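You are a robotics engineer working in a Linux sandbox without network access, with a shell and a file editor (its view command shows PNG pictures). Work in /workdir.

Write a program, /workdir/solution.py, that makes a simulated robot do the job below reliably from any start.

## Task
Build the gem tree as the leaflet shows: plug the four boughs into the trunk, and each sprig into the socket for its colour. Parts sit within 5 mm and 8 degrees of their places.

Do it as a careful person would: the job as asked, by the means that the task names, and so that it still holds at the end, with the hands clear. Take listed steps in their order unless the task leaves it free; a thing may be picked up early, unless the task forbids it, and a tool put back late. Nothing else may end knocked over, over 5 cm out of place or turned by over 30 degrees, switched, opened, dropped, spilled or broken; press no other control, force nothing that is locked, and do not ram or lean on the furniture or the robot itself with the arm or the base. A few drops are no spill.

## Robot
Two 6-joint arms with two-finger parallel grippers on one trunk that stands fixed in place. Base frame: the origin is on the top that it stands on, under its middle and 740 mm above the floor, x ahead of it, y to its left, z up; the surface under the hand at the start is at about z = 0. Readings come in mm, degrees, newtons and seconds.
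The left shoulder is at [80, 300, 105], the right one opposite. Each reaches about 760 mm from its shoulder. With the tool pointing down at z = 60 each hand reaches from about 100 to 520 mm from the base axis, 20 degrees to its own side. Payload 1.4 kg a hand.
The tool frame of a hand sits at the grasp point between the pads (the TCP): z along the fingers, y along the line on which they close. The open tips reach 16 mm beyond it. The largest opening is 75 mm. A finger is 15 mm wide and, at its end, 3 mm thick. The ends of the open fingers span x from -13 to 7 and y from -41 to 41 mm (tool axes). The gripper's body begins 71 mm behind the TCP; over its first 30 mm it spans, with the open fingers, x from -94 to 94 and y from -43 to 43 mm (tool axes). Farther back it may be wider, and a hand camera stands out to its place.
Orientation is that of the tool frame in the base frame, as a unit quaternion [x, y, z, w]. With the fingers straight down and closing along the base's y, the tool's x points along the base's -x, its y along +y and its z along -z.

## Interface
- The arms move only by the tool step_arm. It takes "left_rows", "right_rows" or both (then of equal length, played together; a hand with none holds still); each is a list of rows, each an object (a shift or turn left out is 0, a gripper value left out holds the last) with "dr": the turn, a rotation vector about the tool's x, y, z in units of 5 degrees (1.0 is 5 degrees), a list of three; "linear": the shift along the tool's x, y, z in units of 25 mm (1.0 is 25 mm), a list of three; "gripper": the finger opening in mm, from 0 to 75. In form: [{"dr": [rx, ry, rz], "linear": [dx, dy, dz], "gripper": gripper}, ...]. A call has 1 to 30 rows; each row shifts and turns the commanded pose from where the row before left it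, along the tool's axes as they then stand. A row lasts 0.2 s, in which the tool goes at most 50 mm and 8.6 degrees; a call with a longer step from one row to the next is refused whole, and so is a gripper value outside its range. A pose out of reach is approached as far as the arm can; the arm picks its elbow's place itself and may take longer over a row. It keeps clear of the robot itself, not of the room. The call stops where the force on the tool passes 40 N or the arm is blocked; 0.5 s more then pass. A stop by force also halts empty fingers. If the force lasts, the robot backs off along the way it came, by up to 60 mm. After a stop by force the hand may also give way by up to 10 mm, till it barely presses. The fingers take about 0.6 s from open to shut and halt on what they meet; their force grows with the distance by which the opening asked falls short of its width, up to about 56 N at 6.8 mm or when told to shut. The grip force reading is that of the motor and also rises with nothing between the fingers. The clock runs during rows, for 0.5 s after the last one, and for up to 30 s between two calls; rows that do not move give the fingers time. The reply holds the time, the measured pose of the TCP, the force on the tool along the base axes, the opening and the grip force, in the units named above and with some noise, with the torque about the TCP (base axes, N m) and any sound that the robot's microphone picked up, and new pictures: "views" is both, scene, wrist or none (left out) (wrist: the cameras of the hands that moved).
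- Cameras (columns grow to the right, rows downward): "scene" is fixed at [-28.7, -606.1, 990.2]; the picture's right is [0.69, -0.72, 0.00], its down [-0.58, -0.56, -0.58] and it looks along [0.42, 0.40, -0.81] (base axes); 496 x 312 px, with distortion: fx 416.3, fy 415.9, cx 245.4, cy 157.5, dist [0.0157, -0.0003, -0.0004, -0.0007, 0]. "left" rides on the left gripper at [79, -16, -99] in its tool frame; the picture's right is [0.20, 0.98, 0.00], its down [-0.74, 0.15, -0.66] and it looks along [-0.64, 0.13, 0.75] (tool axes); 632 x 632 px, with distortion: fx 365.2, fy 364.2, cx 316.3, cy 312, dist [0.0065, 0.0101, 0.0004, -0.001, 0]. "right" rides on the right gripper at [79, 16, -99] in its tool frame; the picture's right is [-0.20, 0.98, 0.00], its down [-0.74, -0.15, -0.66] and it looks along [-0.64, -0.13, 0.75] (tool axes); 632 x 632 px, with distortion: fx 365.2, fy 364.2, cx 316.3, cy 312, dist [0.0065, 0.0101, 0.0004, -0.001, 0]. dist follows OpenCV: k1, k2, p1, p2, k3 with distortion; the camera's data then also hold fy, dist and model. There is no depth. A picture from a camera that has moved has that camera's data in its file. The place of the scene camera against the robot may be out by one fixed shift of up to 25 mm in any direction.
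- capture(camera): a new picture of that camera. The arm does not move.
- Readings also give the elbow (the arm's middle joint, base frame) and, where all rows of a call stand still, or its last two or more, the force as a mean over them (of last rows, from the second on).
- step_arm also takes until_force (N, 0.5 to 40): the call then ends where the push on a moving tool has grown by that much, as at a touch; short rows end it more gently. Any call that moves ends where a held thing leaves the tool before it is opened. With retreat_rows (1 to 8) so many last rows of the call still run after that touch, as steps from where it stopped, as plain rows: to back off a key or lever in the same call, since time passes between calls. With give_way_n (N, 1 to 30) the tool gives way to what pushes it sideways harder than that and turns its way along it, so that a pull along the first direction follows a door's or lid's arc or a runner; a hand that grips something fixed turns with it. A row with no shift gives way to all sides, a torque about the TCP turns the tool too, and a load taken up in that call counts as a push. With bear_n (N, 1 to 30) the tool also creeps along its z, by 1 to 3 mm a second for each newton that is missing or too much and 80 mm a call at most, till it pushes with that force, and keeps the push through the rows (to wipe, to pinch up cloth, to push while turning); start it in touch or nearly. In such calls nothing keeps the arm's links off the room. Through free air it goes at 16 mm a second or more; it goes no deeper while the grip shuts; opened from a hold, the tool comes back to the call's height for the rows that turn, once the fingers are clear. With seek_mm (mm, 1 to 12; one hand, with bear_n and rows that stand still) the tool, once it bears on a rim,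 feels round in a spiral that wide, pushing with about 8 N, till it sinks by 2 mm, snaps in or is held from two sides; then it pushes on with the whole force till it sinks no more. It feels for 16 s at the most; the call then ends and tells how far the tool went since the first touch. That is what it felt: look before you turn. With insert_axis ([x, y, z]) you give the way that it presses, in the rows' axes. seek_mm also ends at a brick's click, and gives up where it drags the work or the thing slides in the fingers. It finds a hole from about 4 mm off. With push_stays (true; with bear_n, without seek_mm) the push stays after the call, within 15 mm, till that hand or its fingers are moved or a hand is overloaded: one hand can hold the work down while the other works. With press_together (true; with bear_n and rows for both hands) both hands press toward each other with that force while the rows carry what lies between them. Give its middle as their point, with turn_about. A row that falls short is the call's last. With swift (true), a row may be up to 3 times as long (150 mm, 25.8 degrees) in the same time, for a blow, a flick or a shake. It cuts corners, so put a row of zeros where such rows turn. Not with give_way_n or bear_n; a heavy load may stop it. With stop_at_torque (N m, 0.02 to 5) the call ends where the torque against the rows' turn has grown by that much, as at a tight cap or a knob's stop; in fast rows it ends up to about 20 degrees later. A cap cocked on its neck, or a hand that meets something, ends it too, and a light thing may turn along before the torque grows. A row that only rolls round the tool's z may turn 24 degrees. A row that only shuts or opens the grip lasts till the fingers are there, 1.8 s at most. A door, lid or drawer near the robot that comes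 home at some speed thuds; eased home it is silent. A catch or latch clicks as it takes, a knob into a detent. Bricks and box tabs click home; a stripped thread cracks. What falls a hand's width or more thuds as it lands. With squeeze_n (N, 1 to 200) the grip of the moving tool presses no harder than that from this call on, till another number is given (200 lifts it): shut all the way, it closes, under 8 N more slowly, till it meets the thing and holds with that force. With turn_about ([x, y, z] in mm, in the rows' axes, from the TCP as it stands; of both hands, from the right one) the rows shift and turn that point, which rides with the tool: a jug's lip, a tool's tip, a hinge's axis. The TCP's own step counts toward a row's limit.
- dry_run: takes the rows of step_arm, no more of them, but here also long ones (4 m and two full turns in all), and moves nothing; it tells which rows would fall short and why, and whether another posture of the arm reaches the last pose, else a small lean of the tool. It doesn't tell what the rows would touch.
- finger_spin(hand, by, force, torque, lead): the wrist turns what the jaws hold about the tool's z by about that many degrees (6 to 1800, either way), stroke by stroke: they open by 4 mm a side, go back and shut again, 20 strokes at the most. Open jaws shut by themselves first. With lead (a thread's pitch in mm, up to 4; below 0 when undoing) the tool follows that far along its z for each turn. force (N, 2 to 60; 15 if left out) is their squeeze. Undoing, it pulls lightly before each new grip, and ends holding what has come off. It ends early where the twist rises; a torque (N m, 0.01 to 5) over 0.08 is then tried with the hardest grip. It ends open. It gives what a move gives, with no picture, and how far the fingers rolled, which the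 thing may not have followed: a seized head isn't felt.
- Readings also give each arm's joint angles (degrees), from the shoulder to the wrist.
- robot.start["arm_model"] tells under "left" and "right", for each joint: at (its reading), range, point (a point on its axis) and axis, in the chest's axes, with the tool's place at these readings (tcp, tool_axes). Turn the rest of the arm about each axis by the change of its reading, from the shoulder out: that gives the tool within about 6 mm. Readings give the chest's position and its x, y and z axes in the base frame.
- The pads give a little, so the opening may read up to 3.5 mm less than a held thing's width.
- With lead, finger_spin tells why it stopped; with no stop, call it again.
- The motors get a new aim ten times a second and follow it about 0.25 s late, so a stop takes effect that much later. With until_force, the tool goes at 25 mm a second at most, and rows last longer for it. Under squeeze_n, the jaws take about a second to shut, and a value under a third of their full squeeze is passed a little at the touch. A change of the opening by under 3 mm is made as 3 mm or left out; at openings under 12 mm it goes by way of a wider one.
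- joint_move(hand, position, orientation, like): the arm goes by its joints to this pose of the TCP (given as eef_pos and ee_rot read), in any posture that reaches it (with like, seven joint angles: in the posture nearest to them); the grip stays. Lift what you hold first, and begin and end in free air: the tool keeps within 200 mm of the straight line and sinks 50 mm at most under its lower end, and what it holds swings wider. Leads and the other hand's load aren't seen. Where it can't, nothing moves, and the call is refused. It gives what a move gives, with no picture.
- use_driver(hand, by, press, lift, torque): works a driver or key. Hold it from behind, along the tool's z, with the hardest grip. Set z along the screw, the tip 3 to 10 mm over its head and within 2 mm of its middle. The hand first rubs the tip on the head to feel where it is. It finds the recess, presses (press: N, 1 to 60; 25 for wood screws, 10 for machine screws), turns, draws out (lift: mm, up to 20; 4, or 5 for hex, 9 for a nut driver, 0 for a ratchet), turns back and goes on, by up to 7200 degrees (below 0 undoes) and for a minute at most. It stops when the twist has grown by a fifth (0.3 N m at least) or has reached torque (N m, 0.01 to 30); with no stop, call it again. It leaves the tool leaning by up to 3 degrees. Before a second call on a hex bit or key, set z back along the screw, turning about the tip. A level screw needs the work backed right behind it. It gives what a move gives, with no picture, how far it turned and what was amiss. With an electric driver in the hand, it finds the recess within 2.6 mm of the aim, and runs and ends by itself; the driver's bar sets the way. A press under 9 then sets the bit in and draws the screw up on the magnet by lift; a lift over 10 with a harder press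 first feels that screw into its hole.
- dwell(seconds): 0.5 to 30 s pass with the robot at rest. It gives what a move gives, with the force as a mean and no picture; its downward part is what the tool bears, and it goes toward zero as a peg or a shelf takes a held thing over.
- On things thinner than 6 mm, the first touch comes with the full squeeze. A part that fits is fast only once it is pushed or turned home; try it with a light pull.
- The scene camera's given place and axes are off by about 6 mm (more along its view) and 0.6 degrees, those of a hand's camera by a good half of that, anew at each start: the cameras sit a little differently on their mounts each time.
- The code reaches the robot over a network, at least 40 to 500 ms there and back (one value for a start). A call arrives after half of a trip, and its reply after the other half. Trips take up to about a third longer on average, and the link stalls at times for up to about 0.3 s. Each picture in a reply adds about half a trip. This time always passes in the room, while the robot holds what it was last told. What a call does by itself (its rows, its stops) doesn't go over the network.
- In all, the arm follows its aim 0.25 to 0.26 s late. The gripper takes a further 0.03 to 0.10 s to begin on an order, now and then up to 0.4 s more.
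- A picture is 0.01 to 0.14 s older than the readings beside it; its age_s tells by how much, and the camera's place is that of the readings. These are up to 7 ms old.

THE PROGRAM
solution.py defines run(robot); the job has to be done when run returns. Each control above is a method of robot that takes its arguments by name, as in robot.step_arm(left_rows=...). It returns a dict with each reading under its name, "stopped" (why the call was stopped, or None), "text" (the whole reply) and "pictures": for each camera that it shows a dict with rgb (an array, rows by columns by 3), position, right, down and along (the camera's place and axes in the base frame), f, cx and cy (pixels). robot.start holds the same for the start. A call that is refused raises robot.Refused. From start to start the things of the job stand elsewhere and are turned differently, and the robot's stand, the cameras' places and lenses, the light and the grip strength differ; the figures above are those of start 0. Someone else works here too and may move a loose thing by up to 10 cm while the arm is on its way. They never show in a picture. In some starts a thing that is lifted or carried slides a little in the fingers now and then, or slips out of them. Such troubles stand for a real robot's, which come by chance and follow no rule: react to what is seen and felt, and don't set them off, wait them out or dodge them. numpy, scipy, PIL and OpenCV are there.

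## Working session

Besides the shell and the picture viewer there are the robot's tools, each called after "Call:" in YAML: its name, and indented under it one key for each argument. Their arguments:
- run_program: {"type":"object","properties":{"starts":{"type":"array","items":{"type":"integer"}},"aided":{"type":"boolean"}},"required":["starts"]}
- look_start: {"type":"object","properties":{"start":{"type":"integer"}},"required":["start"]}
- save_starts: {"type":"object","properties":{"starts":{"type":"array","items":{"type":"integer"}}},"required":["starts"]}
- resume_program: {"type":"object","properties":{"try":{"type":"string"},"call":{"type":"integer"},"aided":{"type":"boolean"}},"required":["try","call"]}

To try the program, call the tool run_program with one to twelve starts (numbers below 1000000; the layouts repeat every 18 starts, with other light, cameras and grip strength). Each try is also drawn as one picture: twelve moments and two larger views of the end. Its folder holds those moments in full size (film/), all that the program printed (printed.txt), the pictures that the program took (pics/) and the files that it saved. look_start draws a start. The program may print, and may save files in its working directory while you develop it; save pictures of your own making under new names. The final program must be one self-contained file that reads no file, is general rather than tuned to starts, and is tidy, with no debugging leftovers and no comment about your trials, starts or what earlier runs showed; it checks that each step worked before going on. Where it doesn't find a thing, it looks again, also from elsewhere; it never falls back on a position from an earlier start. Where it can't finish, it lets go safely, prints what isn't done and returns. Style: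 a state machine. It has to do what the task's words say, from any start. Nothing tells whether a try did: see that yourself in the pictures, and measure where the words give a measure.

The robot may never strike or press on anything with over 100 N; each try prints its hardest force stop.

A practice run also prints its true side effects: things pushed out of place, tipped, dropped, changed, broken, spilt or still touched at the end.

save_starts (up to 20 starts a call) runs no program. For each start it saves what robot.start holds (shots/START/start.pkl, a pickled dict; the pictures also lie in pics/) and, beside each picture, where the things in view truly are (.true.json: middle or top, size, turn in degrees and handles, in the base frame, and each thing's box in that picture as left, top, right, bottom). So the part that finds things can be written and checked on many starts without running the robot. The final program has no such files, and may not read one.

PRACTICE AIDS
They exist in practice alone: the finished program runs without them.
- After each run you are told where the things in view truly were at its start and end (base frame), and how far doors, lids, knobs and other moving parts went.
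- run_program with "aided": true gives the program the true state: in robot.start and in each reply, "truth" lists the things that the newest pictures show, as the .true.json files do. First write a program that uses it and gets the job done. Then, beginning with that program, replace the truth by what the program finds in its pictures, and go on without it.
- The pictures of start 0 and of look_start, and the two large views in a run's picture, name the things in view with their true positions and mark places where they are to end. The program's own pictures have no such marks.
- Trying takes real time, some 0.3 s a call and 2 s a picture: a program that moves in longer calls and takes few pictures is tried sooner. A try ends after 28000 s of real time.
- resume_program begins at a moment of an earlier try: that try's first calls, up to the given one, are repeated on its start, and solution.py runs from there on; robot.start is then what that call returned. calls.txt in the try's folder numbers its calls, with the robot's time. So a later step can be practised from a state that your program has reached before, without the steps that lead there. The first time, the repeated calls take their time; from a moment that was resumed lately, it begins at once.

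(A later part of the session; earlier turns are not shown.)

```bash
cd /workdir; wc -l src/*; cat build.sh; cat src/a_base.py src/b_parts.py
```

```text
   147 src/a_base.py
   152 src/b_parts.py
   167 src/c_see.py
   522 src/d_world.py
   355 src/e_plan.py
   151 src/f_arm.py
   634 src/g_job.py
  2128 total
#!/bin/sh
# build.sh [dev files...]
cd /workdir; cat src/[a-z]_*.py "$@" > solution.py; python3 -m py_compile solution.py && wc -l solution.py
"""Builds the gem tree: four boughs into the trunk, then each sprig into the cup for its colour.

The hand cameras match solid models of the parts to their pictures.  One Kalman filter holds
the places of all things together with the errors of the arms and of the camera mounts.
A planner picks arm, grip and path for each part, and a state machine does and checks each step.
Units are mm, degrees and newtons; poses are 4 x 4 matrices in the base frame.
"""
import itertools
from contextlib import suppress
from types import SimpleNamespace

import cv2
import numpy as np
from numpy.linalg import inv, norm
from scipy import ndimage
from scipy.optimize import linear_sum_assignment
from scipy.sparse.csgraph import dijkstra
from scipy.spatial import ConvexHull
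from scipy.spatial.distance import cdist
from scipy.spatial.transform import Rotation

RNG = np.random.default_rng(0)
X, Y, Z = 0, 1, 2


# ---------------------------------------------------------------- poses

def shift(x=0.0, y=0.0, z=0.0):
    x, y, z = np.broadcast_arrays(x, y, z)
    pose = np.tile(np.eye(4), x.shape + (1, 1))
    pose[..., X, 3], pose[..., Y, 3], pose[..., Z, 3] = x, y, z
    return pose


def turn(axis, degrees):
    angle = np.radians(degrees)
    pose = np.tile(np.eye(4), angle.shape + (1, 1))
    i, j = (axis + 1) % 3, (axis + 2) % 3
    pose[..., i, i] = pose[..., j, j] = np.cos(angle)
    pose[..., j, i], pose[..., i, j] = np.sin(angle), -np.sin(angle)
    return pose


def to_pose(vector):
    """The pose of a shift and a rotation vector."""
    vector = np.asarray(vector, float)
    pose = np.tile(np.eye(4), vector.shape[:-1] + (1, 1))
    pose[..., :3, :3] = Rotation.from_rotvec(np.radians(vector[..., 3:])).as_matrix()
    pose[..., :3, 3] = vector[..., :3]
    return pose


def to_vector(pose):
    rotation = np.degrees(Rotation.from_matrix(pose[..., :3, :3]).as_rotvec())
    return np.concatenate([pose[..., :3, 3], rotation], -1)


def carry(pose, points):
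    return np.asarray(points, float) @ pose[..., :3, :3].swapaxes(-1, -2) + pose[..., None, :3, 3]


def twists(axes, origin):
    """Columns: how the world moves for a shift along, and a turn about, each of these axes."""
    x, y, z = np.radians(origin)
    out = np.zeros((6, 6))
    out[:3, :3] = out[3:, 3:] = axes
    out[:3, 3:] = np.array([[0, -z, y], [z, 0, -x], [-y, x, 0]]) @ axes
    return out


def angle_between(a, b):
    return np.degrees(np.arccos(np.clip(np.sum(a * b, -1) / (norm(a, axis=-1) * norm(b, axis=-1)), -1, 1)))


def grid(*ranges):
    return np.array(list(itertools.product(*ranges)), float)


# ---------------------------------------------------------------- the arms' kinematics

SIDE = {"right": 1, "left": -1}
JOINT_AXES = (Z, Y, Y, Y, X, Z)
ELBOW = 2
JOINT_LOW = np.array([-147.0, -87, 21, -87, 3, -117])
JOINT_HIGH = np.array([172.0, 117, 174, 87, 177, 117])
LINKS = shift([60, 20, 0, -60, 0, 0, 44], 0, [105, 0, 264, 245, 74, 0, 166.3])
CAMERA = {"right": to_pose([79, 16, -100, -29.5, -36.27, 96.8]),
          "left": to_pose([79, -16, -100, -34.3, -27.96, 74.7])}


def joint_signs(hand):
    side = SIDE[hand]
    return np.array([side, 1, 1, 1, side, side])


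def joint_frames(hand, joints):
    """The frames of the six joints and of the tool."""
    angles = (np.asarray(joints, float) - [0, 0, 0, 0, 90, 0]) * joint_signs(hand)
    frames = [shift(y=-300 * SIDE[hand])]
    for k, axis in enumerate(JOINT_AXES):
        frames.append(frames[-1] @ LINKS[k] @ turn(axis, angles[..., k]))
    return frames[1:] + [frames[-1] @ LINKS[6]]


def tool_pose(hand, joints):
    return joint_frames(hand, joints)[-1]


def joint_twists(hand, frames):
    columns = [twists(f[:3, :3], f[:3, 3])[:, 3 + axis] for f, axis in zip(frames, JOINT_AXES)]
    return np.array(columns).T * joint_signs(hand)


def point_slopes(hand, joints, point=(0, 0, 0)):
    """How far a point of the tool moves for a degree of each joint."""
    frames = joint_frames(hand, joints)
    return (inv(twists(np.eye(3), carry(frames[-1], [point])[0])) @ joint_twists(hand, frames))[:3]


def solve_joints(hand, pose):
    """The joint angles for a tool pose, NaN where the arm is too short."""
    mirror = np.diag([1.0, SIDE[hand], 1, 1])
    wrist = inv(LINKS[0]) @ shift(y=300) @ mirror @ pose @ mirror @ inv(LINKS[6])
    swing = np.degrees(np.arctan2(wrist[..., Y, 3], wrist[..., X, 3]))
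    wrist = turn(Z, -swing) @ wrist
    pitch = np.arctan2(wrist[..., X, Z], wrist[..., Z, Z]) % (2 * np.pi)
    out = wrist[..., X, 3] - LINKS[1, X, 3] - LINKS[4, Z, 3] * np.sin(pitch)
    up = wrist[..., Z, 3] - LINKS[4, Z, 3] * np.cos(pitch)
    upper, fore = LINKS[2, Z, 3], norm(LINKS[3, :3, 3])
    cosine = (out ** 2 + up ** 2 - upper ** 2 - fore ** 2) / (2 * upper * fore)
    bend = np.arccos(np.where(abs(cosine) < 1, cosine, np.nan))
    shoulder = np.arctan2(out, up) - np.arctan2(fore * np.sin(bend), upper + fore * np.cos(bend))
    elbow = bend - np.arctan2(LINKS[3, X, 3], LINKS[3, Z, 3])
    yaw = np.arccos(np.clip(wrist[..., Y, Z], -1, 1))
    roll = np.arctan2(wrist[..., Y, X], wrist[..., Y, Y])
    return np.stack([swing, *np.degrees([shoulder, elbow, pitch - shoulder - elbow, yaw, roll])], -1)


def gravity_torques(hand, frames):
    """N m on each joint from the weight of the links beyond it."""
    masses = [(1, 1.2, (0, 0, 132)), (2, 1.0, (-30, 0, 122)), (3, 0.46, (-40, 0, 74)),
              (4, 0.35, (0, 0, 15)), (4, 0.6, (0, 0, 70))]
    moves, torques = joint_twists(hand, frames), np.zeros(6)
    for link, mass, centre in masses:
        rise = moves[Z] + np.cross(np.radians(moves[3:].T), carry(frames[link], [centre])[0])[:, Z]
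        torques[:link + 1] -= np.degrees(mass * 9.81e-3 * rise[:link + 1])
    return torques


# ---------------------------------------------------------------- solid models of the parts and the hand

BRASS, COPPER, WOOD, HOLE, DARK, TABLE, GREEN, PURPLE, ORANGE, RED, YELLOW, ANY_GEM, OTHER = range(13)
GEMS = {GREEN: "green", PURPLE: "purple", ORANGE: "orange", RED: "red", YELLOW: "yellow"}

CUP = np.array([5.0, 20.0])                       # radius, height
SOCKET = np.array([5.95, 24.0])                   # half width, height
SQUARE_PEG = np.array([3.3, 19.5])                # half width, length
SQUARE_COLLAR = np.array([5.8, 4.2])
ROUND_PEG = np.array([2.33, 15.2])
ROUND_COLLAR = np.array([4.75, 2.7, 2.5, 5.1])    # radius and height of its rim, then of its cone
BALL = np.array([19.5, 13.0, 32.0])               # radius, half height, height of its middle over the collar

# A bough's frame lies under its collar, x toward its tip.  Limbs are rows of x, y, z and radius.
BOUGH_CUPS = {"long": np.array([[53.6, 32, 46.1], [99.6, 0, 36.6]]),
              "short": np.array([[38.0, 31, 47.5], [82.9, 0, 37.4]])}
MAIN_LIMB = {"long": np.array([[0.5, 0, 8.4, 4.5], [3.5, 0, 15.7, 4.3], [12.2, 0, 20.2, 4.5], [32.6, 2.4, 19.3, 4],
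                               [53, 3.3, 15.9, 3.4], [83.2, 0, 8.2, 3.3], [99.4, 0, 13.4, 2.9]]),
             "short": np.array([[0.0, 0, 8.6, 3.9], [0.8, 0, 12.8, 3.8], [10.2, 0, 19.7, 4.3], [24, 1.3, 20.7, 3.5],
                                [45.4, 2.6, 15.8, 3.5], [64.5, 0.3, 10.2, 3.3], [81.4, 0, 13.6, 2.6]])}
SIDE_LIMB = {"long": np.array([[27, 0.6, 21.8, 3.3], [38.1, 15.8, 20.6, 3], [46.7, 27.2, 19.4, 2.5],
                               [53.4, 32, 23.5, 2.3]]),
             "short": np.array([[21, 0, 20.3, 3.2], [28, 11.3, 22.4, 2.8], [33, 24.8, 20.3, 2.5],
                                [37.7, 31.3, 24.7, 2.3]])}
BOUGH_SAG = {"long": 3.6, "short": 3.0}

TRUNK_SOCKETS = np.array([[23.0, 0, 98], [0, 23, 140]])
TRUNK_TOP = np.array([0.0, 0, 200])
TRUNK_STEM = np.array([[0.0, 0, 36, 8], [0, 0, 68, 9], [0, 0, 108, 7], [0, 0, 148, 4.5], [0, 0, 176, 3]])
TRUNK_ARMS = np.array([[[4.0, 0, 48, 4.2], [15.4, 0, 57.5, 4.7], [21, 0, 66, 3.7]],
                       [[0.0, 5, 91, 4], [0, 16, 100, 4.2], [0, 22, 109, 2.9]]])
STONE = np.array([90.0, 72.0, 33.0])

TABLE_CORNERS = np.array([[-50, -850], [720, 600]])  # of the stretch that is searched
BOARD_TOP = np.array([24.3, 21.8])                # the boughs' board, the sprigs' board
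BOARD_HALF = np.array([[140.6, 65.8], [137.8, 74.7]])
BOUGH_HOLES = np.array([[-122.7, 49.1], [-40.9, -44.6], [40.9, 49.1], [122.7, -44.6]])
SPRIG_HOLES = np.array([(61.0 * i, 60.0 * j) for i in range(-2, 3) for j in range(-1, 2) if i * j != -2])

# Sections of a finger in tool axes: z, then x and thickness of its front edge, then those of its back edge.
FINGER = np.array([[14.2, 6.05, 2.5, -5.65, 0.2], [-11, 6.4, 6.7, -26.8, 8.3], [-35, 6.25, 16.3, -43, 19],
                   [-51, 5.9, 23.5, -77, 21.6], [-68, -0.8, 29.4, -96, 18]])


def piece(points, material, sigma, ground=0.0):
    """A convex piece of a thing; sigma tells how true its outline is (mm), None if it is not to be matched.
    Ground pieces are drawn beneath all others, the one with the larger number first."""
    return SimpleNamespace(points=np.asarray(points, float), material=material, sigma=sigma, ground=ground)


def lathe(profile, at=(0, 0, 0), sides=20):
    """Points of a solid whose profile is a list of radius and height."""
    angles = (np.arange(sides) + 0.5) * 2 * np.pi / sides
    grow = np.sqrt(2) if sides == 4 else 1
    return np.array([[r * grow * np.cos(a), r * grow * np.sin(a), z] for r, z in profile for a in angles]) + at


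def tube(size, top, sides=20):
    return lathe([(size[0], 0), (size[0], -size[1])], top, sides)


def peg(size, sides=20):
    return lathe([(size[0], 0), (size[0], 0.8 - size[1]), (size[0] - 0.7, -size[1])], sides=sides)


def oval(radius, height):
    return [(radius * np.cos(a), height * np.sin(a)) for a in np.radians([-72, -45, -15, 15, 45, 72])]


def spheres(rows):
    """Points on spheres that are given as rows of x, y, z and radius."""
    return rows[:, None, :3] + rows[:, None, 3:] * lathe(oval(1, 1), sides=8)


def limb(rows, sigma):
    return [piece(np.vstack(ends), COPPER, sigma) for ends in zip(spheres(rows), spheres(rows[1:]))]


def box(low, high):
    return grid(*zip(low, high))


def beads(shape):
    """Spheres, as rows of x, y, z and radius, that fill a shape but for its ground pieces."""
    rows = []
    for part in shape:
        middle = part.points.mean(0)
        if part.material >= GREEN:
            rows += [[*centre, BALL[1] + 0.5] for centre in lathe([(BALL[0] - BALL[1] + 1, 0)], middle, 7)]
        elif not part.ground:
            offsets = part.points - middle
            axis = np.linalg.svd(offsets, full_matrices=False)[2][0]
            radius = norm(np.cross(offsets, axis), axis=1).max()
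            half = max(np.ptp(offsets @ axis) / 2 - 0.7 * radius, 0)
            rows += [[*(middle + t * axis), radius] for t in np.linspace(-half, half, int(1.8 + half / 3.5))]
    return np.reshape(rows, (-1, 4))


def carry_beads(pose, rows):
    centres = carry(pose, rows[:, :3])
    return np.concatenate([centres, np.broadcast_to(rows[:, 3:], centres.shape[:-1] + (1,))], -1)


def bough_cups(kind):
    side, tip = BOUGH_CUPS[kind]
    return np.array([side, side * [1, -1, 1], tip])


def bough_shape(kind):
    """The pieces of a bough; as in a sprig, the peg comes first."""
    collar = tube(SQUARE_COLLAR, (0, 0, SQUARE_COLLAR[1]), 4)
    return ([piece(peg(SQUARE_PEG, 4), BRASS, 0.1), piece(collar, BRASS, 0.15)]
            + [piece(tube(CUP, top), BRASS, 0.1) for top in bough_cups(kind)]
            + limb(MAIN_LIMB[kind], 0.7) + limb(SIDE_LIMB[kind], 0.7) + limb(SIDE_LIMB[kind] * [1, -1, 1, 1], 0.7))


def sprig_shape(colour):
    rim, rim_top, cone, cone_top = ROUND_COLLAR
    return [piece(peg(ROUND_PEG), BRASS, 0.1), piece(lathe([(rim, 0), (rim, rim_top), (cone, cone_top)]), BRASS, 0.12),
            piece(lathe([(2.3, cone_top), (2.3, BALL[2] - BALL[1] + 2)], sides=10), COPPER, 1.0),
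            piece(lathe(oval(*BALL[:2]), (0, 0, BALL[2]), 14), colour, 3.0)]


def trunk_shape():
    stone = lathe([(0.9, 0), (1, 0.3), (0.9, 0.75), (0.55, 1)]) * STONE
    pieces = [piece(stone, DARK, 8.0, ground=1), piece(tube(CUP, TRUNK_TOP), BRASS, 0.1)] + limb(TRUNK_STEM, 2.5)
    for side in (1, -1):
        pieces += [piece(tube(SOCKET, top * [side, side, 1], 4), BRASS, 0.1) for top in TRUNK_SOCKETS]
        for arm in TRUNK_ARMS:
            pieces += limb(arm * [side, side, 1, 1], 1.5)
    return pieces


def board_shape(index):
    rim = [corner for side in (1, -1) for t in np.linspace(-1, 1, 17) for corner in ((t, side), (side, t))]
    points = [[*(BOARD_HALF[index] * xy), z] for xy in rim for z in (0, BOARD_TOP[index])]
    holes, radius, sides = ((BOUGH_HOLES, 3.8, 4), (SPRIG_HOLES, 2.8, 12))[index]
    mouths = [lathe([(radius, BOARD_TOP[index])], (*hole, 0), sides) for hole in holes]
    return [piece(points, WOOD, 0.5, ground=1)] + [piece(mouth, HOLE, 0.2, ground=0.5) for mouth in mouths]


def hand_shape(opening):
    """The fingers, the blades first, and the gripper's body, in tool axes."""
    sections = np.array([[(front, 0, z), (front, wide, z), (back, 0, z), (back, thin, z)]
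                         for z, front, wide, back, thin in FINGER]) + [0, opening / 2, 0]
    fingers = [piece(np.vstack(sections[k:k + 2]) * [1, side, 1], DARK, 0.25 if k == 0 else None)
               for k in range(len(sections) - 1) for side in (1, -1)]
    half = max(opening / 2 + 26, 43)
    return fingers + [piece(box((-88, -half, -82), (3, half, -67)), DARK, None),
                      piece(box((-88, -43, -110), (3, 43, -82)), DARK, None)]
```

```bash
cd /workdir; cat src/f_arm.py
```

```text
# ---------------------------------------------------------------- driving a soft arm

class Setback(Exception):
    """A step did not work out."""


class Arm:
    """Leads the tool along paths of true joint angles, allowing for sag, friction and play."""

    FRICTION = np.array([0.25, 0.5, 0.4, 0.45, 0.4, 0.35])
    SOFTNESS = np.array([0.72, 0.72, 0.72, 5.7, 5.7, 5.7])  # degrees for each N m
    LEAST_TURN = np.array([0.08, 0.08, 0.08, 0.15, 0.15, 0.3])

    def __init__(self, robot, hand):
        self.robot, self.hand, self.name = robot, hand, hand.name
        self.aim = np.delete(robot.start["arm_model"][self.name]["at"], 2)
        self.joints, self.ways, self.grip = self.aim.copy(), np.zeros(6), 75.0
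        self.lag = Belief()
        self.rests = self.lag.add([0.25] * 6)
        self.lag.add([0.05] * 3 + [0.15] * 9)
        self.slip = self.lag.add(np.zeros(6))  # the twist by which the robot's own aim is off ours
        self.weight, self.weight_at = 0.0, np.zeros(3)
        self.take(robot.start)

    def take(self, reply):
        """Reads the joints, sharpened by the finer reading of the tool's place."""
        joints = np.delete(reply[f"{self.name}_joint angles"], 2)
        slopes = point_slopes(self.name, joints)
        finer = reply[f"{self.name}_eef_pos"] - tool_pose(self.name, joints)[:3, 3]
        joints += slopes.T @ np.linalg.solve(slopes @ slopes.T + 4 * np.eye(3), finer)
        self.ways = np.clip(self.ways + (joints - self.joints) / 0.16, -1, 1)
        self.joints, self.opening, self.reply = joints, reply[f"{self.name}_opening"], reply
        self.hand.read(SimpleNamespace(joints=joints, ways=self.ways, opening=self.opening))

    def lag_terms(self, joints, ways):
        """A joint trails its aim by a rest, by a share of its load and by its friction."""
        torques = gravity_torques(self.name, joint_frames(self.name, joints))
        return np.hstack([np.eye(6), np.diag(torques), np.diag(ways), np.zeros((6, 6))])

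    def bend(self, joints, point, force):
        """How far the aim must lead the joints for a point of the tool to push with a force."""
        return self.SOFTNESS * np.degrees(point_slopes(self.name, joints, point).T @ force) / 1000

    def lead(self, joints, ways):
        carrying = self.bend(joints, self.weight_at, [0, 0, self.weight])
        return self.lag_terms(joints, ways) @ self.lag.state + self.FRICTION * ways + carrying

    def learn_lag(self, ways, travel):
        lag, before = self.lag, self.lag.state.copy()
        terms, misses = self.lag_terms(self.joints, ways), self.aim - self.joints - self.lead(self.joints, ways)
        terms[:, self.slip] = -inv(joint_twists(self.name, joint_frames(self.name, self.joints)))
        lag.cov[self.rests, self.rests] += np.diag(0.025 ** 2 + 0.08 ** 2 * np.minimum(travel / 30, 1))
        for k in np.flatnonzero(ways):
            lag.measure(terms[k], misses[k] - terms[k] @ (lag.state - before), 0.18)
        self.aim = self.aim - terms[:, self.slip] @ lag.state[self.slip]
        lag.state[self.slip] = 0

    def lose_aim(self):
        """After a move that ended early the robot aims at about where the tool is."""
        self.aim = self.joints.copy()
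        spread = twists(np.eye(3), tool_pose(self.name, self.joints)[:3, 3]) * [4, 4, 4, 0.7, 0.7, 0.7]
        self.lag.cov[self.slip, self.slip] += spread @ spread.T

    def aim_for(self, true_joints, ways):
        """The aim that brings the joints there; a joint whose way is 0 is left at ease where it is."""
        errors = self.hand.joint_errors(self.hand.error_effects(true_joints, ways))
        joints = np.where(ways, true_joints - errors, self.joints)
        return joints + self.lead(joints, ways)

    def rows(self, aims):
        poses = tool_pose(self.name, np.vstack([self.aim, aims]))
        return [{"linear": (step[:3] / 25).tolist(), "dr": (step[3:] / 5).tolist(), "gripper": float(self.grip)}
                for step in to_vector(inv(poses[:-1]) @ poses[1:])]

    def send(self, aims, look=False, **options):
        for first in range(0, len(aims), 30):
            part = aims[first:first + 30]
            if look and first + 30 >= len(aims):
                options["views"] = "wrist"
            try:
                self.take(self.robot.step_arm(**{f"{self.name}_rows": self.rows(part)}, **options))
            except self.robot.Refused as refusal:
                raise Setback(f"a move of the {self.name} arm was refused: {refusal}") from None
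            self.aim = part[-1]
            if self.reply["stopped"] or "short by" in self.reply["text"]:
                self.lose_aim()
                raise Setback(f"the {self.name} arm stopped: {self.reply['stopped'] or 'out of reach'}")

    def follow(self, corners, pace=30.0, touching=False):
        """Goes through these true joint angles at up to pace mm a row, easing into the last."""
        corners = np.vstack([self.hand.joints(), corners])
        legs = [np.linspace(a, b, 2 + int(abs(b - a).max()))[1:] for a, b in zip(corners, corners[1:])]
        path = np.vstack([corners[:1]] + legs)
        poses = tool_pose(self.name, path)
        steps = to_vector(inv(poses[:-1]) @ poses[1:])
        lengths = np.max([norm(steps[:, :3], axis=1), 5.5 * norm(steps[:, 3:], axis=1),
                          4 * abs(np.diff(path, axis=0)).max(1)], 0)
        along = np.concatenate([[0], np.cumsum(lengths + 1e-6)])
        left = [0.0]
        while left[-1] < along[-1]:
            left.append(left[-1] + min(pace, 2 + left[-1], 4 + 0.6 * (along[-1] - left[-1])))
        marks = along[-1] * (1 - np.array(left[::-1]) / left[-1])
        stops = np.column_stack([np.interp(marks, along, column) for column in path.T])
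        ways, last, aims = np.zeros(6), stops[0], []
        for stop in stops[1:]:
            turning = abs(stop - last) > self.LEAST_TURN
            ways, last = np.where(turning, np.sign(stop - last), ways), np.where(turning, stop, last)
            aims.append(self.aim_for(stop, ways))
        self.send(aims)
        if not touching:
            self.learn_lag(ways, np.ptp(path, axis=0))

    def slide(self, goal, pace=15.0, touching=False):
        """Goes straight to a pose."""
        start = self.hand.pose()
        step = to_vector(inv(start) @ goal)
        shares = np.linspace(0, 1, 2 + int(norm(step[:3]) / 8))[1:, None]
        corners = self.hand.joints_for(start @ to_pose(step * shares))
        if self.hand.joint_room(corners).min() < -1:
            raise Setback(f"the {self.name} arm can't go straight on")
        self.follow(corners, pace, touching)

    def miss(self, goal, point=(0, 0, 0)):
        """How far a point of the tool is from where the goal would have it."""
        return (carry(goal, [point]) - carry(self.hand.pose(), [point]))[0]

    def settle(self, goal, point=(0, 0, 0), within=1.1):
        """Goes to a pose and corrects till a point of the tool is near enough."""
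        for _ in range(6):
            askew = norm(to_vector(inv(goal) @ self.hand.pose())[3:])
            if norm(self.miss(goal, point) * [1, 1, 0.5]) < within and askew < 1:
                return
            self.slide(goal)

    def stir(self, point, push=2.5, sideways=1.5):
        """Presses a point of the tool down, leaning to all sides in turn, so that it slips down a chamfer."""
        joints = self.hand.joints()
        down = self.hand.joints_for(shift(z=-1) @ self.hand.pose()) - joints
        sinking = self.aim_for(joints, np.sign(down) * (abs(down) > 0.02))
        forces = [[sideways * np.cos(a), sideways * np.sin(a), -push] for a in np.radians(np.arange(0, 541, 45))]
        self.send([sinking + self.bend(joints, point, force) for force in forces + [[0, 0, -push]]])

    def set_grip(self, opening, squeeze=200):
        self.grip = opening
        self.send([self.aim] * (7 if opening == 0 else 4), squeeze_n=squeeze)

    def picture(self):
        self.send([self.aim] * 2, look=True)
        return self.reply["pictures"][self.name]
```

```bash
cd /workdir; sed -n 1,330p src/g_job.py
```

```text
# ---------------------------------------------------------------- the job

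def leaflet_steps(world):
    """The seats of each step of the leaflet, in its order."""
    steps = [[Seat(world.trunk, turn(Z, side) @ shift(*top) @ turn(Z, heading), kind) for side in (0, 180)]
             for kind, top, heading in zip(("long", "short"), TRUNK_SOCKETS, (0, 90))]
    for kind, beside, at_tip in (("long", GREEN, PURPLE), ("short", ORANGE, RED)):
        boughs, cups = [bough for bough in world.boughs if bough.kind == kind], shift(*bough_cups(kind).T)
        steps.append([Seat(bough, cup, beside) for bough in boughs for cup in cups[:2]])
        steps.append([Seat(bough, cups[2], at_tip) for bough in boughs])
    return steps + [[Seat(world.trunk, shift(*TRUNK_TOP), YELLOW)]]


def heading(pose):
    return np.degrees(np.arctan2(pose[Y, X] - pose[X, Y], pose[X, X] + pose[Y, Y]))


def difference(a, b):
    """How far two poses are apart, a degree counting as a millimetre."""
    return norm(to_vector(inv(a) @ b))


class Job:
    """The state machine.  Each state is a method that returns the next one."""

    SWEEPS = [(-35, 0, 35, 70), (-60, -18, 18, 52, 85)]
    SEARCH_SPOTS = [(x, y, 0) for y in range(-650, 400, 250) for x in (130, 380)]
    SEAT_TRIES = 20
    SEARCHES = 6
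    SETBACKS = 100
    DEAR = 17
    HOPELESS = 1000.0

    def __init__(self, robot):
        self.world = World()
        self.arms = [Arm(robot, hand) for hand in self.world.hands.values()]
        self.arm, self.helper = self.arms
        self.steps = leaflet_steps(self.world)
        self.seats = sum(self.steps, [])
        self.part = self.target = self.seat = self.grip = self.way = None
        self.watching, self.lean = False, np.eye(4)
        self.parked, self.stuck, self.strayed, self.alarms = set(), set(), [], []
        self.setbacks = self.tries = self.surveys = 0

    def run(self):
        state = self.raise_hands
        while state and self.setbacks < self.SETBACKS + self.SEAT_TRIES:
            try:
                state = state()
            except Setback as setback:
                print(f"{state.__name__}: {setback}")
                self.setbacks += 1
                state = self.resume if state == self.recover else self.recover
        if self.holding():
            with suppress(Setback):
                self.let_go()
        self.report()

    def report(self):
        left = [GEMS.get(seat.sort, seat.sort) + (" sprig" if seat.sort in GEMS else " bough")
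                for seat in self.seats if not seat.part]
        print("Not done: " + ", ".join(left) if left else "The gem tree is built.")

    # -------- moving

    def holding(self):
        return self.part is not None and self.part.parent is self.arm.hand

    def hold(self):
        """The tool's pose in the frame of the part that it holds."""
        return inv(self.part.pose()) @ self.arm.hand.pose()

    def in_fingers(self):
        return abs(self.arm.opening - self.way.width) < 5

    def lose_part(self):
        self.part.forget()
        self.arm.weight = 0

    def load(self, arm):
        return carry_beads(inv(self.hold()), self.part.beads) if arm is self.arm and self.holding() else NO_LOAD

    def room(self):
        return Room(self.world, self.arm.hand)

    def travel(self, arm, goal):
        corners = Room(self.world, arm.hand).route(goal, max(arm.opening, arm.grip), self.load(arm))
        if corners is None:
            raise Setback(f"no free way for the {arm.name} arm")
        self.parked.discard(arm)
        arm.follow(corners)

    def rise(self, height):
        self.arm.follow(self.room().raised(self.arm.hand.joints(), np.linspace(0, height, 5)[1:]), 7, touching=True)

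    def let_go(self):
        self.arm.set_grip(self.way.approach)
        self.lose_part()
        self.rise(self.way.peg + STAND_OFF)

    def park(self, arm):
        self.watching = False
        if arm not in self.parked:
            self.travel(arm, PARKED)
            self.parked.add(arm)

    def use(self, hand):
        """Makes a hand the working one and gets the other out of its way."""
        if hand is not self.arm.hand:
            self.arm, self.helper = self.helper, self.arm
        self.park(self.helper)

    # -------- looking

    def view(self, arm):
        picture, other = arm.picture(), self.helper if arm is self.arm else self.arm
        other.take(arm.reply)
        return View(picture, arm.hand, robot_pieces(arm.hand, other.hand))

    def look(self, arm, doubts=None):
        """A board or trunk that is missed has strayed, unless it was missed from here before and hadn't moved."""
        seen, eye = self.world.observe(self.view(arm), doubts), arm.hand.camera.pose()
        for base in set(self.world.bases) & set(seen.missing):
            if all(difference(was, base.pose()) > 12 or difference(old_eye, eye) > 70 for was, old_eye in self.alarms):
                self.alarms.append((base.pose(), eye))
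                self.strayed.append(base)
        if self.strayed:
            raise Setback(f"the {self.strayed[0].name} isn't where it was")
        self.world.learn_colours(seen.gems)
        return seen

    def look_at(self, points, distance, earlier, doubts=None):
        """Looks at some points with the hand that can do so best, and notes from where."""
        offers = [plan_look(Room(self.world, arm.hand), points, arm.opening, distance, earlier) + (arm.hand,)
                  for arm in self.arms]
        cost, joints, hand = min(offers, key=lambda offer: offer[0] + (offer[2] is not self.arm.hand))
        if np.isinf(cost):
            raise Setback("no place to look from")
        self.use(hand)
        self.travel(self.arm, joints)
        earlier.append(hand.camera.pose()[:3, 3])
        return self.look(self.arm, doubts)

    def look_round(self, points, distance, count):
        earlier = []
        return [self.look_at(points, distance, earlier) for _ in range(count)]

    def sweep(self, lookout, pans):
        """Pictures from both cameras, panned over the table."""
        views, self.watching = [], False
        if self.world.clutter:
            for arm in self.helper, self.arm:
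                self.travel(arm, lookout)
        for arm in self.arms:
            for pan in pans:
                arm.follow([lookout + [pan, 0, 0, 0, 0, 0]])
                views.append(self.view(arm))
            arm.follow([lookout])
        return views

    def back_to_now(self):
        """Matching older pictures leaves the hands as they were then."""
        for arm in self.arms:
            arm.take(arm.reply)

    def slide_doubt(self):
        """How far the held part may slide: mostly down, and round the grip."""
        sigmas = np.array([1.5, 1.5, 6, 6, 6, 4]) * min(1 + self.tries / 2, 3)
        return {self.part: [(sigmas, shift(*self.arm.hand.pose()[:3, 3]))]}

    def check_part(self):
        """Looks at the part that is to be taken."""
        part = self.part
        if part in self.look(self.arm, {part: [(World.RISEN if part.plugged else World.FALLEN,)]}).missing:
            self.lose_part()
            raise Setback(f"the {part.name} isn't there")

    def rock_holder(self):
        """A bough has play in its socket, and rocks when one of its cups is pressed or loaded."""
        holder = self.seat.holder
        if holder in self.world.boughs:
            holder.loosen([0.05, 0.05, 0, 1.5, 0.5, 0.5], holder.pose() @ shift(z=-SQUARE_PEG[1] / 2))

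    def watch_load(self):
        """Looks at the held part and its seat, with both hands if the other one is watching."""
        part, holder = self.part, self.seat.holder
        part.loosen([0.15, 0.15, 0.6, 0.4, 0.4, 0.3], shift(*self.arm.hand.pose()[:3, 3]))
        self.rock_holder()
        doubts = self.slide_doubt()
        if holder in self.world.boughs:
            doubts[holder] = [(World.RISEN,)]
        seen = self.look(self.arm, doubts)
        if part in seen.missing or not self.in_fingers():
            raise Setback(f"the {part.name} isn't in the fingers as it was")
        if holder in seen.missing and holder in self.world.boughs:
            holder.home.part = None
            holder.forget()
            raise Setback(f"the {holder.name} has left its socket")
        self.centre_peg()
        if self.watching:
            seen = self.look(self.helper, self.slide_doubt())
            self.centre_peg()
        return seen

    def post_helper(self, seated, lifts):
        """Has the free hand watch the seat from the side, clear of the working hand at these lifts over a pose."""
        arm, helper = self.arm, self.helper
        room = Room(self.world, helper.hand)
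        for joints in self.room().raised(arm.hand.joints_for(seated), np.array(lifts)):
            room.reserve(arm.hand, joints, self.load(arm))
        eye = (seated @ CAMERA[arm.name])[:3, 3]
        cost, joints = plan_look(room, carry(self.seat.pose(), MOUTH), helper.opening, 200, [eye])
        if cost < 14:
            self.travel(helper, joints)
            self.watching = True
            self.look(helper, self.slide_doubt())

    # -------- the held part against its seat

    def peg_end(self):
        return np.array([0, 0, self.part.shape[0].points[:, Z].min()])

    def tip(self):
        """The end of the peg in the seat's frame."""
        return carry(self.seat.offset(self.part), [self.peg_end()])[0]

    def goal(self, height):
        """The tool's pose that has the part this high over its seat."""
        spin = heading(self.seat.offset(self.part)) if self.part.kind == "sprig" else 0
        return self.seat.pose() @ shift(z=height) @ turn(Z, spin) @ self.lean @ self.hold()

    def doubt_distance(self, sigma):
        """Allows for the held part being nearer to the hand's camera, or farther."""
        along_ray = np.eye(4)
        along_ray[:3, :3] = np.linalg.svd([(self.part.pose() - self.arm.hand.camera.pose())[:3, 3]])[2].T
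        self.part.loosen([sigma, 0, 0, 0, 0, 0], along_ray)

    def note_tip(self, axis, place, sigma):
        """Takes in where the end of the peg must be along an axis of the seat."""
        moves = self.seat.pose()[:3, axis] @ self.part.point_moves(self.peg_end(), self.seat.holder)
        self.world.belief.measure(moves, place - self.tip()[axis], sigma)

    def centre_peg(self):
        """A peg that is down in its hole can't be off to the side."""
        if self.tip()[Z] < -3.5 and norm(self.tip()[:2]) < 6:
            for axis in X, Y:
                self.note_tip(axis, 0, 0.4)

    def note_touch(self):
        """The peg stands at the mouth.  Its height tells what one camera can't: how far away it is."""
        height = self.tip()[Z]
        self.doubt_distance(2 * abs(height - np.clip(height, -2, 0)))
        self.note_tip(Z, -0.7, 1)

    def placing(self):
        """The best pose of the tool, as it holds the part, with the part in its seat; None if there is none.
        The peg's play allows for a slight lean, which is noted."""
        if not self.seat.holder.known():
            return None
        hand, leans = self.arm.hand, shift(*self.peg_end()) @ LEANS @ shift(*-self.peg_end())
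        poses, costs = place_costs(self.room(), self.part, self.way, self.seat.pose(), leans @ self.hold(), -4)
        costs += np.nan_to_num(norm(hand.joints_for(poses) - hand.joints(), axis=-1)) / 150
        costs[1:] += 6
        best = np.unravel_index(costs.argmin(), costs.shape)
        self.lean = leans[best[0]]
        return poses[best] if np.isfinite(costs[best]) else None

    # -------- planning

    def plans(self, parts, seats):
        return [plan for arm in self.arms for plan in plan_picks(self.world, arm.hand, parts, seats)]

    def spare_holes(self):
        """The holes in which the part could wait, each with the cost of taking it on from there to its target."""
        world, part = self.world, self.part
        if part.kind == "sprig":
            holes = [Seat(world.sprig_board, shift(*hole, BOARD_TOP[1])) for hole in SPRIG_HOLES]
        else:
            holes = [Seat(world.bough_board, shift(*hole, BOARD_TOP[0]) @ turn(Z, angle))
                     for hole in BOUGH_HOLES for angle in range(0, 360, 90)]
        room = Room(world, self.arm.hand, part)
        holes = [hole for hole in holes if hole.holder.known() and room.gap_round(part, hole) > 5]
        was, belief = (part.parent, part.anchor, part.plugged, part.home), world.belief.save()
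        for hole in holes:
            world.plug(part, hole)
            hole.onward = min([plan.cost for plan in self.plans([part], [self.target])] + [self.HOPELESS])
        part.parent, part.anchor, part.plugged, part.home = was
        world.belief.restore(belief)
        return holes

    def spare_places(self):
        """Free places on the table; from those where the part lies on its side it is best taken on."""
        room = Room(self.world, self.arm.hand, self.part)
        handy = self.arm.hand.foot.anchor[:2, 3] + [250, 0]
        spots = sorted(self.world.bare_spots, key=lambda spot: norm(spot - handy))[:900]
        places = [Seat(self.world.table, shift(z=2) @ pose) for pose in self.part.strewn(RNG.choice(spots, 3000))]
        places = sorted(places, key=lambda place: -min(room.gap_round(self.part, place), 60))[:600]
        for place in places:
            place.onward = ((angle_between(place.pose()[:3, Z], [0, 0, 1]) - 65) / 10) ** 2
        return places

    def first_open_step(self):
        """The seats of the first step that can go on, and the parts for them.  A stray part comes first."""
        world, placed = self.world, [seat.part for seat in self.seats]
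        for step in self.steps:
            seats = [seat for seat in step if not seat.part and seat.failures < self.SEAT_TRIES
                     and (seat.holder is world.trunk or seat.holder in placed)]
            parts = [part for part in world.parts if part.sort == step[0].sort and part.known()
                     and part not in placed and part not in self.stuck]
            strays = [part for part in parts if not part.plugged or part.home.sort]
            if seats and parts:
                return seats, strays[:1] or parts
        return [], []

    # -------- states

    def raise_hands(self):
        for arm in self.arms:
            start = arm.hand.pose()
            rising = [shift(z=lift) @ start @ turn(Y, -lean) for lift, lean in ((25, 3), (75, 15), (120, 26))]
            arm.follow([*arm.hand.joints_for(np.array(rising)), LOOKOUT])
        return self.survey

    def survey(self):
        """Looks over the table till the trunk and both boards are found, and maps what else stands there."""
        world, views = self.world, []
        for lookout, pans in zip((HIGH_LOOKOUT if world.clutter else LOOKOUT, HIGH_LOOKOUT), self.SWEEPS):
            views += self.sweep(lookout, pans)
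```

```bash
cd /workdir; sed -n 330,640p src/g_job.py
```

```text
            views += self.sweep(lookout, pans)
            while self.strayed:
                self.strayed.pop().forget()
            for base in 2 * world.bases:
                if not base.known():
                    world.find_base(base, views)
            self.back_to_now()
            if all(base.known() for base in world.bases):
                break
        for view in views:
            world.learn_colours(world.observe(view).gems)
        map_clutter(world, views)
        self.back_to_now()
        for base in world.bases:
            needed = base is world.trunk or len(world.family(base)) > 1
            if needed and not base.known() and self.surveys < self.SEARCHES:
                self.strayed.append(base)
                self.surveys += 1
                raise Setback(f"the {base.name} isn't to be seen")
        return self.bring if self.holding() else self.study_trunk

    def study_trunk(self):
        if self.world.trunk.known():
            mouths = [seat.pose()[:3, 3] for seat in self.seats if seat.holder is self.world.trunk]
            self.look_round(np.array(mouths), 210, 2)
        return self.choose

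    def choose(self):
        """Takes the first step that is open, shares out its parts, and begins with the hardest of them."""
        world = self.world
        if self.setbacks >= self.SETBACKS or not world.trunk.known():
            return self.finish
        for part in world.parts:
            if not part.parent and len(part.searched) < self.SEARCHES:
                self.part, self.way = part, HANDLING[part.kind]
                return self.search
        seats, parts = self.first_open_step()
        if not seats:
            return self.inspect
        costs, plans = np.full((len(seats), len(parts)), self.HOPELESS), {}
        for plan in self.plans(parts, seats):
            pair = seats.index(plan.seat), parts.index(plan.part)
            cost = plan.cost + 0.7 * (plan.hand is not self.arm.hand)
            if cost < costs[pair]:
                costs[pair], plans[pair] = cost, plan
        pairs = list(zip(*linear_sum_assignment(costs)))
        pair = max([pair for pair in pairs if costs[pair] < self.DEAR] or pairs, key=costs.__getitem__)
        self.target, self.part, self.way = seats[pair[0]], parts[pair[1]], HANDLING[parts[0].kind]
        offers = [(costs[pair], plans.get(pair))]
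        if costs[pair] > self.DEAR:
            offers += [(plan.cost + plan.seat.onward, plan) for plan in self.plans([self.part], self.spare_holes())]
        plan = min(offers, key=lambda offer: offer[0])[1]
        if plan is None and not self.part.plugged:
            plan = min((plan for arm in self.arms for plan in plan_salvage(world, arm.hand, self.part, self.target)),
                       key=lambda plan: plan.cost)
        if plan is None or np.isinf(plan.cost):
            self.stuck.add(self.part)
            raise Setback(f"no way to plug in a {self.part.name} for now")
        self.seat, self.way, self.grip = plan.seat, plan.way, plan.grip
        self.use(plan.hand)
        return self.reach

    def reach(self):
        """Hovers over the part and makes sure of it."""
        arm, part, planned = self.arm, self.part, self.part.pose()
        arm.grip = self.way.approach
        self.travel(arm, self.room().overlook(planned @ self.grip, 55, arm.grip, NO_LOAD, carry(planned, MOUTH[2:])))
        self.check_part()
        if difference(planned, part.pose()) > 15 or part.sort != self.target.sort:
            raise Setback(f"the {part.name} isn't as it seemed from afar")
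        return self.grasp

    def grasp(self):
        arm, part, way, hovered = self.arm, self.part, self.way, self.part.pose()
        back = np.eye(3)[Z] if part.plugged else -(hovered @ self.grip)[:3, Z]
        arm.slide(shift(*back * (way.peg + STAND_OFF)) @ hovered @ self.grip)
        arm.slide(shift(*back * 4) @ hovered @ self.grip, 8)
        self.check_part()
        if difference(hovered, part.pose()) > 8 or norm(arm.miss(part.pose() @ self.grip)) > 12:
            raise Setback(f"the fingers aren't at the {part.name}")
        arm.settle(part.pose() @ self.grip)
        arm.set_grip(0, LIGHT_SQUEEZE)
        if not self.in_fingers():
            raise Setback(f"the fingers didn't take the {part.name}")
        return self.lift

    def lift(self):
        """Draws the part out with a light grip, makes sure that its holder stayed down, and grips it firmly."""
        arm, part, way = self.arm, self.part, self.way
        holder, taken, start = part.parent, arm.hand.pose(), part.pose()
        part.attach(arm.hand)
        part.loosen(np.repeat([0.6, 1.5] if part.plugged else [1.5, 5], 3), taken)
        part.plugged, self.tries = False, 0
        arm.weight, arm.weight_at = way.weight, carry(inv(self.hold()), [part.middle()])[0]
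        clear = shift(z=way.peg + STAND_OFF) @ taken
        arm.slide(clear, 6, touching=True)
        seen = self.world.observe(self.view(arm), self.slide_doubt())
        if seen.due([holder]) > 10 and seen.share([holder]) < 0.4 and arm.miss(clear)[Z] > 3:
            arm.weight = 0
            arm.slide(taken, 6, touching=True)
            self.world.plug(part, part.home)
            raise Setback(f"the {part.name} jams in the {holder.name}")
        short = way.peg + STAND_OFF - (part.pose() - start)[Z, 3]
        if short > 3:
            self.rise(short + 3)
        arm.set_grip(0, way.firm)
        part.loosen([0.3, 0.3, 0.3, 1, 1, 1], arm.hand.pose())
        if not self.in_fingers():
            raise Setback(f"the {part.name} slipped out")
        return self.bring

    def bring(self):
        """Carries the part high over its seat and makes sure that the seat is where it was."""
        arm, seat = self.arm, self.seat
        self.park(self.helper)
        seated, before = self.placing(), seat.pose()
        if seated is None:
            return self.put_back
        if seat.holder is self.world.table:
            return self.lay_down
        group = self.world.family(next(base for base in self.world.bases if seat.holder.rides_on(base)))
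        top = max(carry_beads(thing.pose(), thing.beads)[:, 2:].sum(1).max(initial=0) for thing in group)
        lift = max(top + 15 - before[Z, 3], 30) + self.way.peg
        self.travel(arm, self.room().overlook(seated, lift, arm.opening, self.load(arm), carry(before, MOUTH)))
        if self.watch_load().due(group) < 30:
            self.post_helper(seated, [0, 30, 60])
        if difference(before, seat.pose()) > 12:
            raise Setback(f"the {seat.holder.name} has moved")
        return self.hover

    def hover(self):
        """Comes down to a little above the seat, and gets the other hand to watch."""
        arm, seated, before = self.arm, self.placing(), self.seat.pose()
        if seated is None:
            raise Setback(f"the {self.part.name} can't be plugged in as it is held")
        joints = arm.hand.joints_for(shift(z=self.way.peg + STAND_OFF + np.arange(15, -1, -3)) @ seated)
        self.travel(arm, joints[np.argmax(arm.hand.joint_room(joints) > 0.5)])
        self.watch_load()
        if difference(before, self.seat.pose()) > 12:
            raise Setback(f"the {self.seat.holder.name} has moved")
        if not self.watching:
            self.post_helper(seated, [0, 20, 45])
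        return self.align

    def align(self):
        """Brings the peg's tip just over the mouth, by sight."""
        arm, over = self.arm, self.way.peg + 3.5
        for attempt in range(6):
            tip = carry(inv(self.hold()), [self.peg_end()])[0]
            arm.settle(self.goal(over), tip, 0.9)
            self.watch_load()
            apart = difference(arm.hand.pose(), self.goal(over))
            if apart > 15:
                break
            if norm(self.tip()[:2]) < 1 + 0.15 * attempt and apart < 3.5:
                return self.enter
        raise Setback(f"the {self.part.name} can't be lined up")

    def enter(self):
        """Lowers the peg into the mouth, and feels round if it catches there."""
        arm, inside = self.arm, self.way.peg - 8
        arm.slide(self.goal(inside), 4, touching=True)
        self.watch_load()
        height = self.tip()[Z]
        if height < -4.5 and norm(self.tip()[:2]) < 4:
            return self.push_home
        if norm(self.tip()[:2]) < (2 if self.seat.sort else 4):
            arm.stir(carry(inv(self.hold()), [self.peg_end()])[0])
            arm.slide(self.goal(inside - 2), 4, touching=True)
            if self.tip()[Z] < height - 2.5:
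                return self.push_home
        self.note_touch()
        raise Setback(f"the {self.part.name} stands on the rim")

    def push_home(self):
        """Pushes the part down.  A sprig that sticks deep in its cup is left to sink: it could pull the bough out."""
        arm, part = self.arm, self.part
        arm.slide(self.goal(3), 5, touching=True)
        for beyond in (3, 6):
            if arm.miss(self.goal(-beyond))[Z] < -14:
                break
            arm.slide(self.goal(-beyond), 5, touching=True)
            part.loosen([0.4, 0.4, 1, 1, 1, 1])
            self.watch_load()
            if norm(self.seat.offset(part)[:3, 3]) < 2.2:
                return self.release
        if part.kind == "sprig" and self.tip()[Z] < -9 and norm(self.tip()[:2]) < 2:
            return self.release
        self.doubt_distance(4)
        raise Setback(f"the {part.name} didn't go home")

    def release(self):
        arm, part, seat = self.arm, self.part, self.seat
        seated, short = arm.hand.pose(), seat.offset(part)[Z, 3]
        arm.set_grip(self.way.release)
        self.world.plug(part, seat)
        part.loosen([0, 0, short, 0, 0, 0])
        seat.part, arm.weight = part, 0
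        if seat is self.target:
            self.stuck.clear()
            for hand in self.world.hands.values():
                hand.mishaps.clear()
        arm.slide(shift(z=self.way.peg + STAND_OFF) @ seated, 8, touching=True)
        arm.follow([self.room().raised(arm.hand.joints(), 25)])
        self.rock_holder()
        seen = self.look(arm, {part: [(World.RISEN,)]})
        if part in seen.missing or seat.offset(part)[Z, 3] > 3.5:
            seat.part = None
            if part in seen.missing:
                self.lose_part()
            raise Setback(f"the {part.name} isn't seated")
        return self.choose

    def put_back(self):
        """Picks a hole for the held part, or else a place on the table, so that it can be taken anew."""
        room, hold = Room(self.world, self.arm.hand, self.part), self.hold()[None]
        for spares in [self.spare_holes] * (self.tries < 10) + [self.spare_places]:
            costs = {seat: place_costs(room, self.part, self.way, seat.pose(), hold)[1].min() + seat.onward
                     for seat in spares()}
            if np.isfinite(min(costs.values(), default=np.inf)):
                self.seat = min(costs, key=costs.get)
                self.target.failures += 1
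                return self.bring
        raise Setback(f"there is no place for the {self.part.name}")

    def lay_down(self):
        arm, resting = self.arm, self.placing()
        self.travel(arm, self.room().raised(arm.hand.joints_for(resting), 25))
        arm.slide(resting, 5, touching=True)
        self.let_go()
        return self.choose

    def search(self):
        """Looks for a lost part: in the hole or seat that it was over, round about, and then all over the table."""
        world, part, guess = self.world, self.part, self.part.pose()
        part.searched.append(guess[:2, 3])
        for seat in part.home, self.seat:
            free = seat.holder in world.things and seat.holder.known() and seat.part in (None, part)
            if free and norm(seat.offset(part)[:2, 3]) < 20:
                world.plug(part, seat)
                part.loosen([0.5, 0.5, 4, 3, 3, 2])
                looks = self.look_round(carry(seat.pose(), MOUTH[2:]), 170, 2)
                if all(part not in seen.missing and seen.share([part]) > 0.6 for seen in looks):
                    if seat.sort == part.sort and seat.offset(part)[Z, 3] < 2.5:
                        seat.part = part
                    return self.choose
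                part.forget(guess)
        middle = carry(guess, [part.middle()])[0] * [1, 1, 0]
        looks = self.look_round(lathe([(50, 30)], middle, 8), 220, 3)
        world.find_part(part, [seen.view for seen in looks])
        if not part.known():
            self.back_to_now()
            looks = [self.look_at(lathe([(110, 20)], spot, 8), 380, []) for spot in self.SEARCH_SPOTS]
            world.guess_part(part, [seen.view for seen in looks])
        self.back_to_now()
        return self.choose

    def inspect(self):
        """Looks the tree over from several sides; a sprig that is no longer in its seat is sought again."""
        looks = self.look_round(np.array([seat.pose()[:3, 3] for seat in self.seats]), 280, 3)
        for seat in self.seats:
            if sum(seat.part in seen.missing for seen in looks) > 1:
                self.part, self.seat, self.target, seat.part = seat.part, seat, seat, None
                self.lose_part()
                raise Setback(f"the {self.part.name} has left its seat")
        return self.finish

    def recover(self):
        """Backs off after a setback."""
        arm = self.arm
        self.tries += 1
        if self.target and not self.strayed:
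            self.target.failures += 1
            arm.hand.mishaps.append(arm.hand.pose())
        if self.holding():
            arm.set_grip(0, self.way.firm)
            if not self.in_fingers():
                self.lose_part()
        if self.holding():
            tip = self.tip()
            if tip[Z] < STAND_OFF and norm(tip[:2]) < 15:
                self.rise(STAND_OFF + 2 - tip[Z])
        elif self.part:
            arm.set_grip(max(self.way.release, arm.grip))
            if self.room().clearance(arm.hand.joints()[None], arm.opening)[0] < 10:
                self.rise(self.way.peg + STAND_OFF)
        return self.resume

    def resume(self):
        """Sees where to go on after a setback."""
        if self.strayed or not self.world.clutter:
            return self.survey
        if not self.holding():
            return self.survey if self.tries % 8 == 0 else self.choose
        if self.tries % 5 == 0 or self.setbacks == self.SETBACKS:
            return self.put_back
        return self.hover if norm(self.tip()) < 40 and self.seat.holder is not self.world.table else self.bring

    def finish(self):
        for arm in self.arm, self.helper:
            self.park(arm)


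def run(robot):
    Job(robot).run()
```

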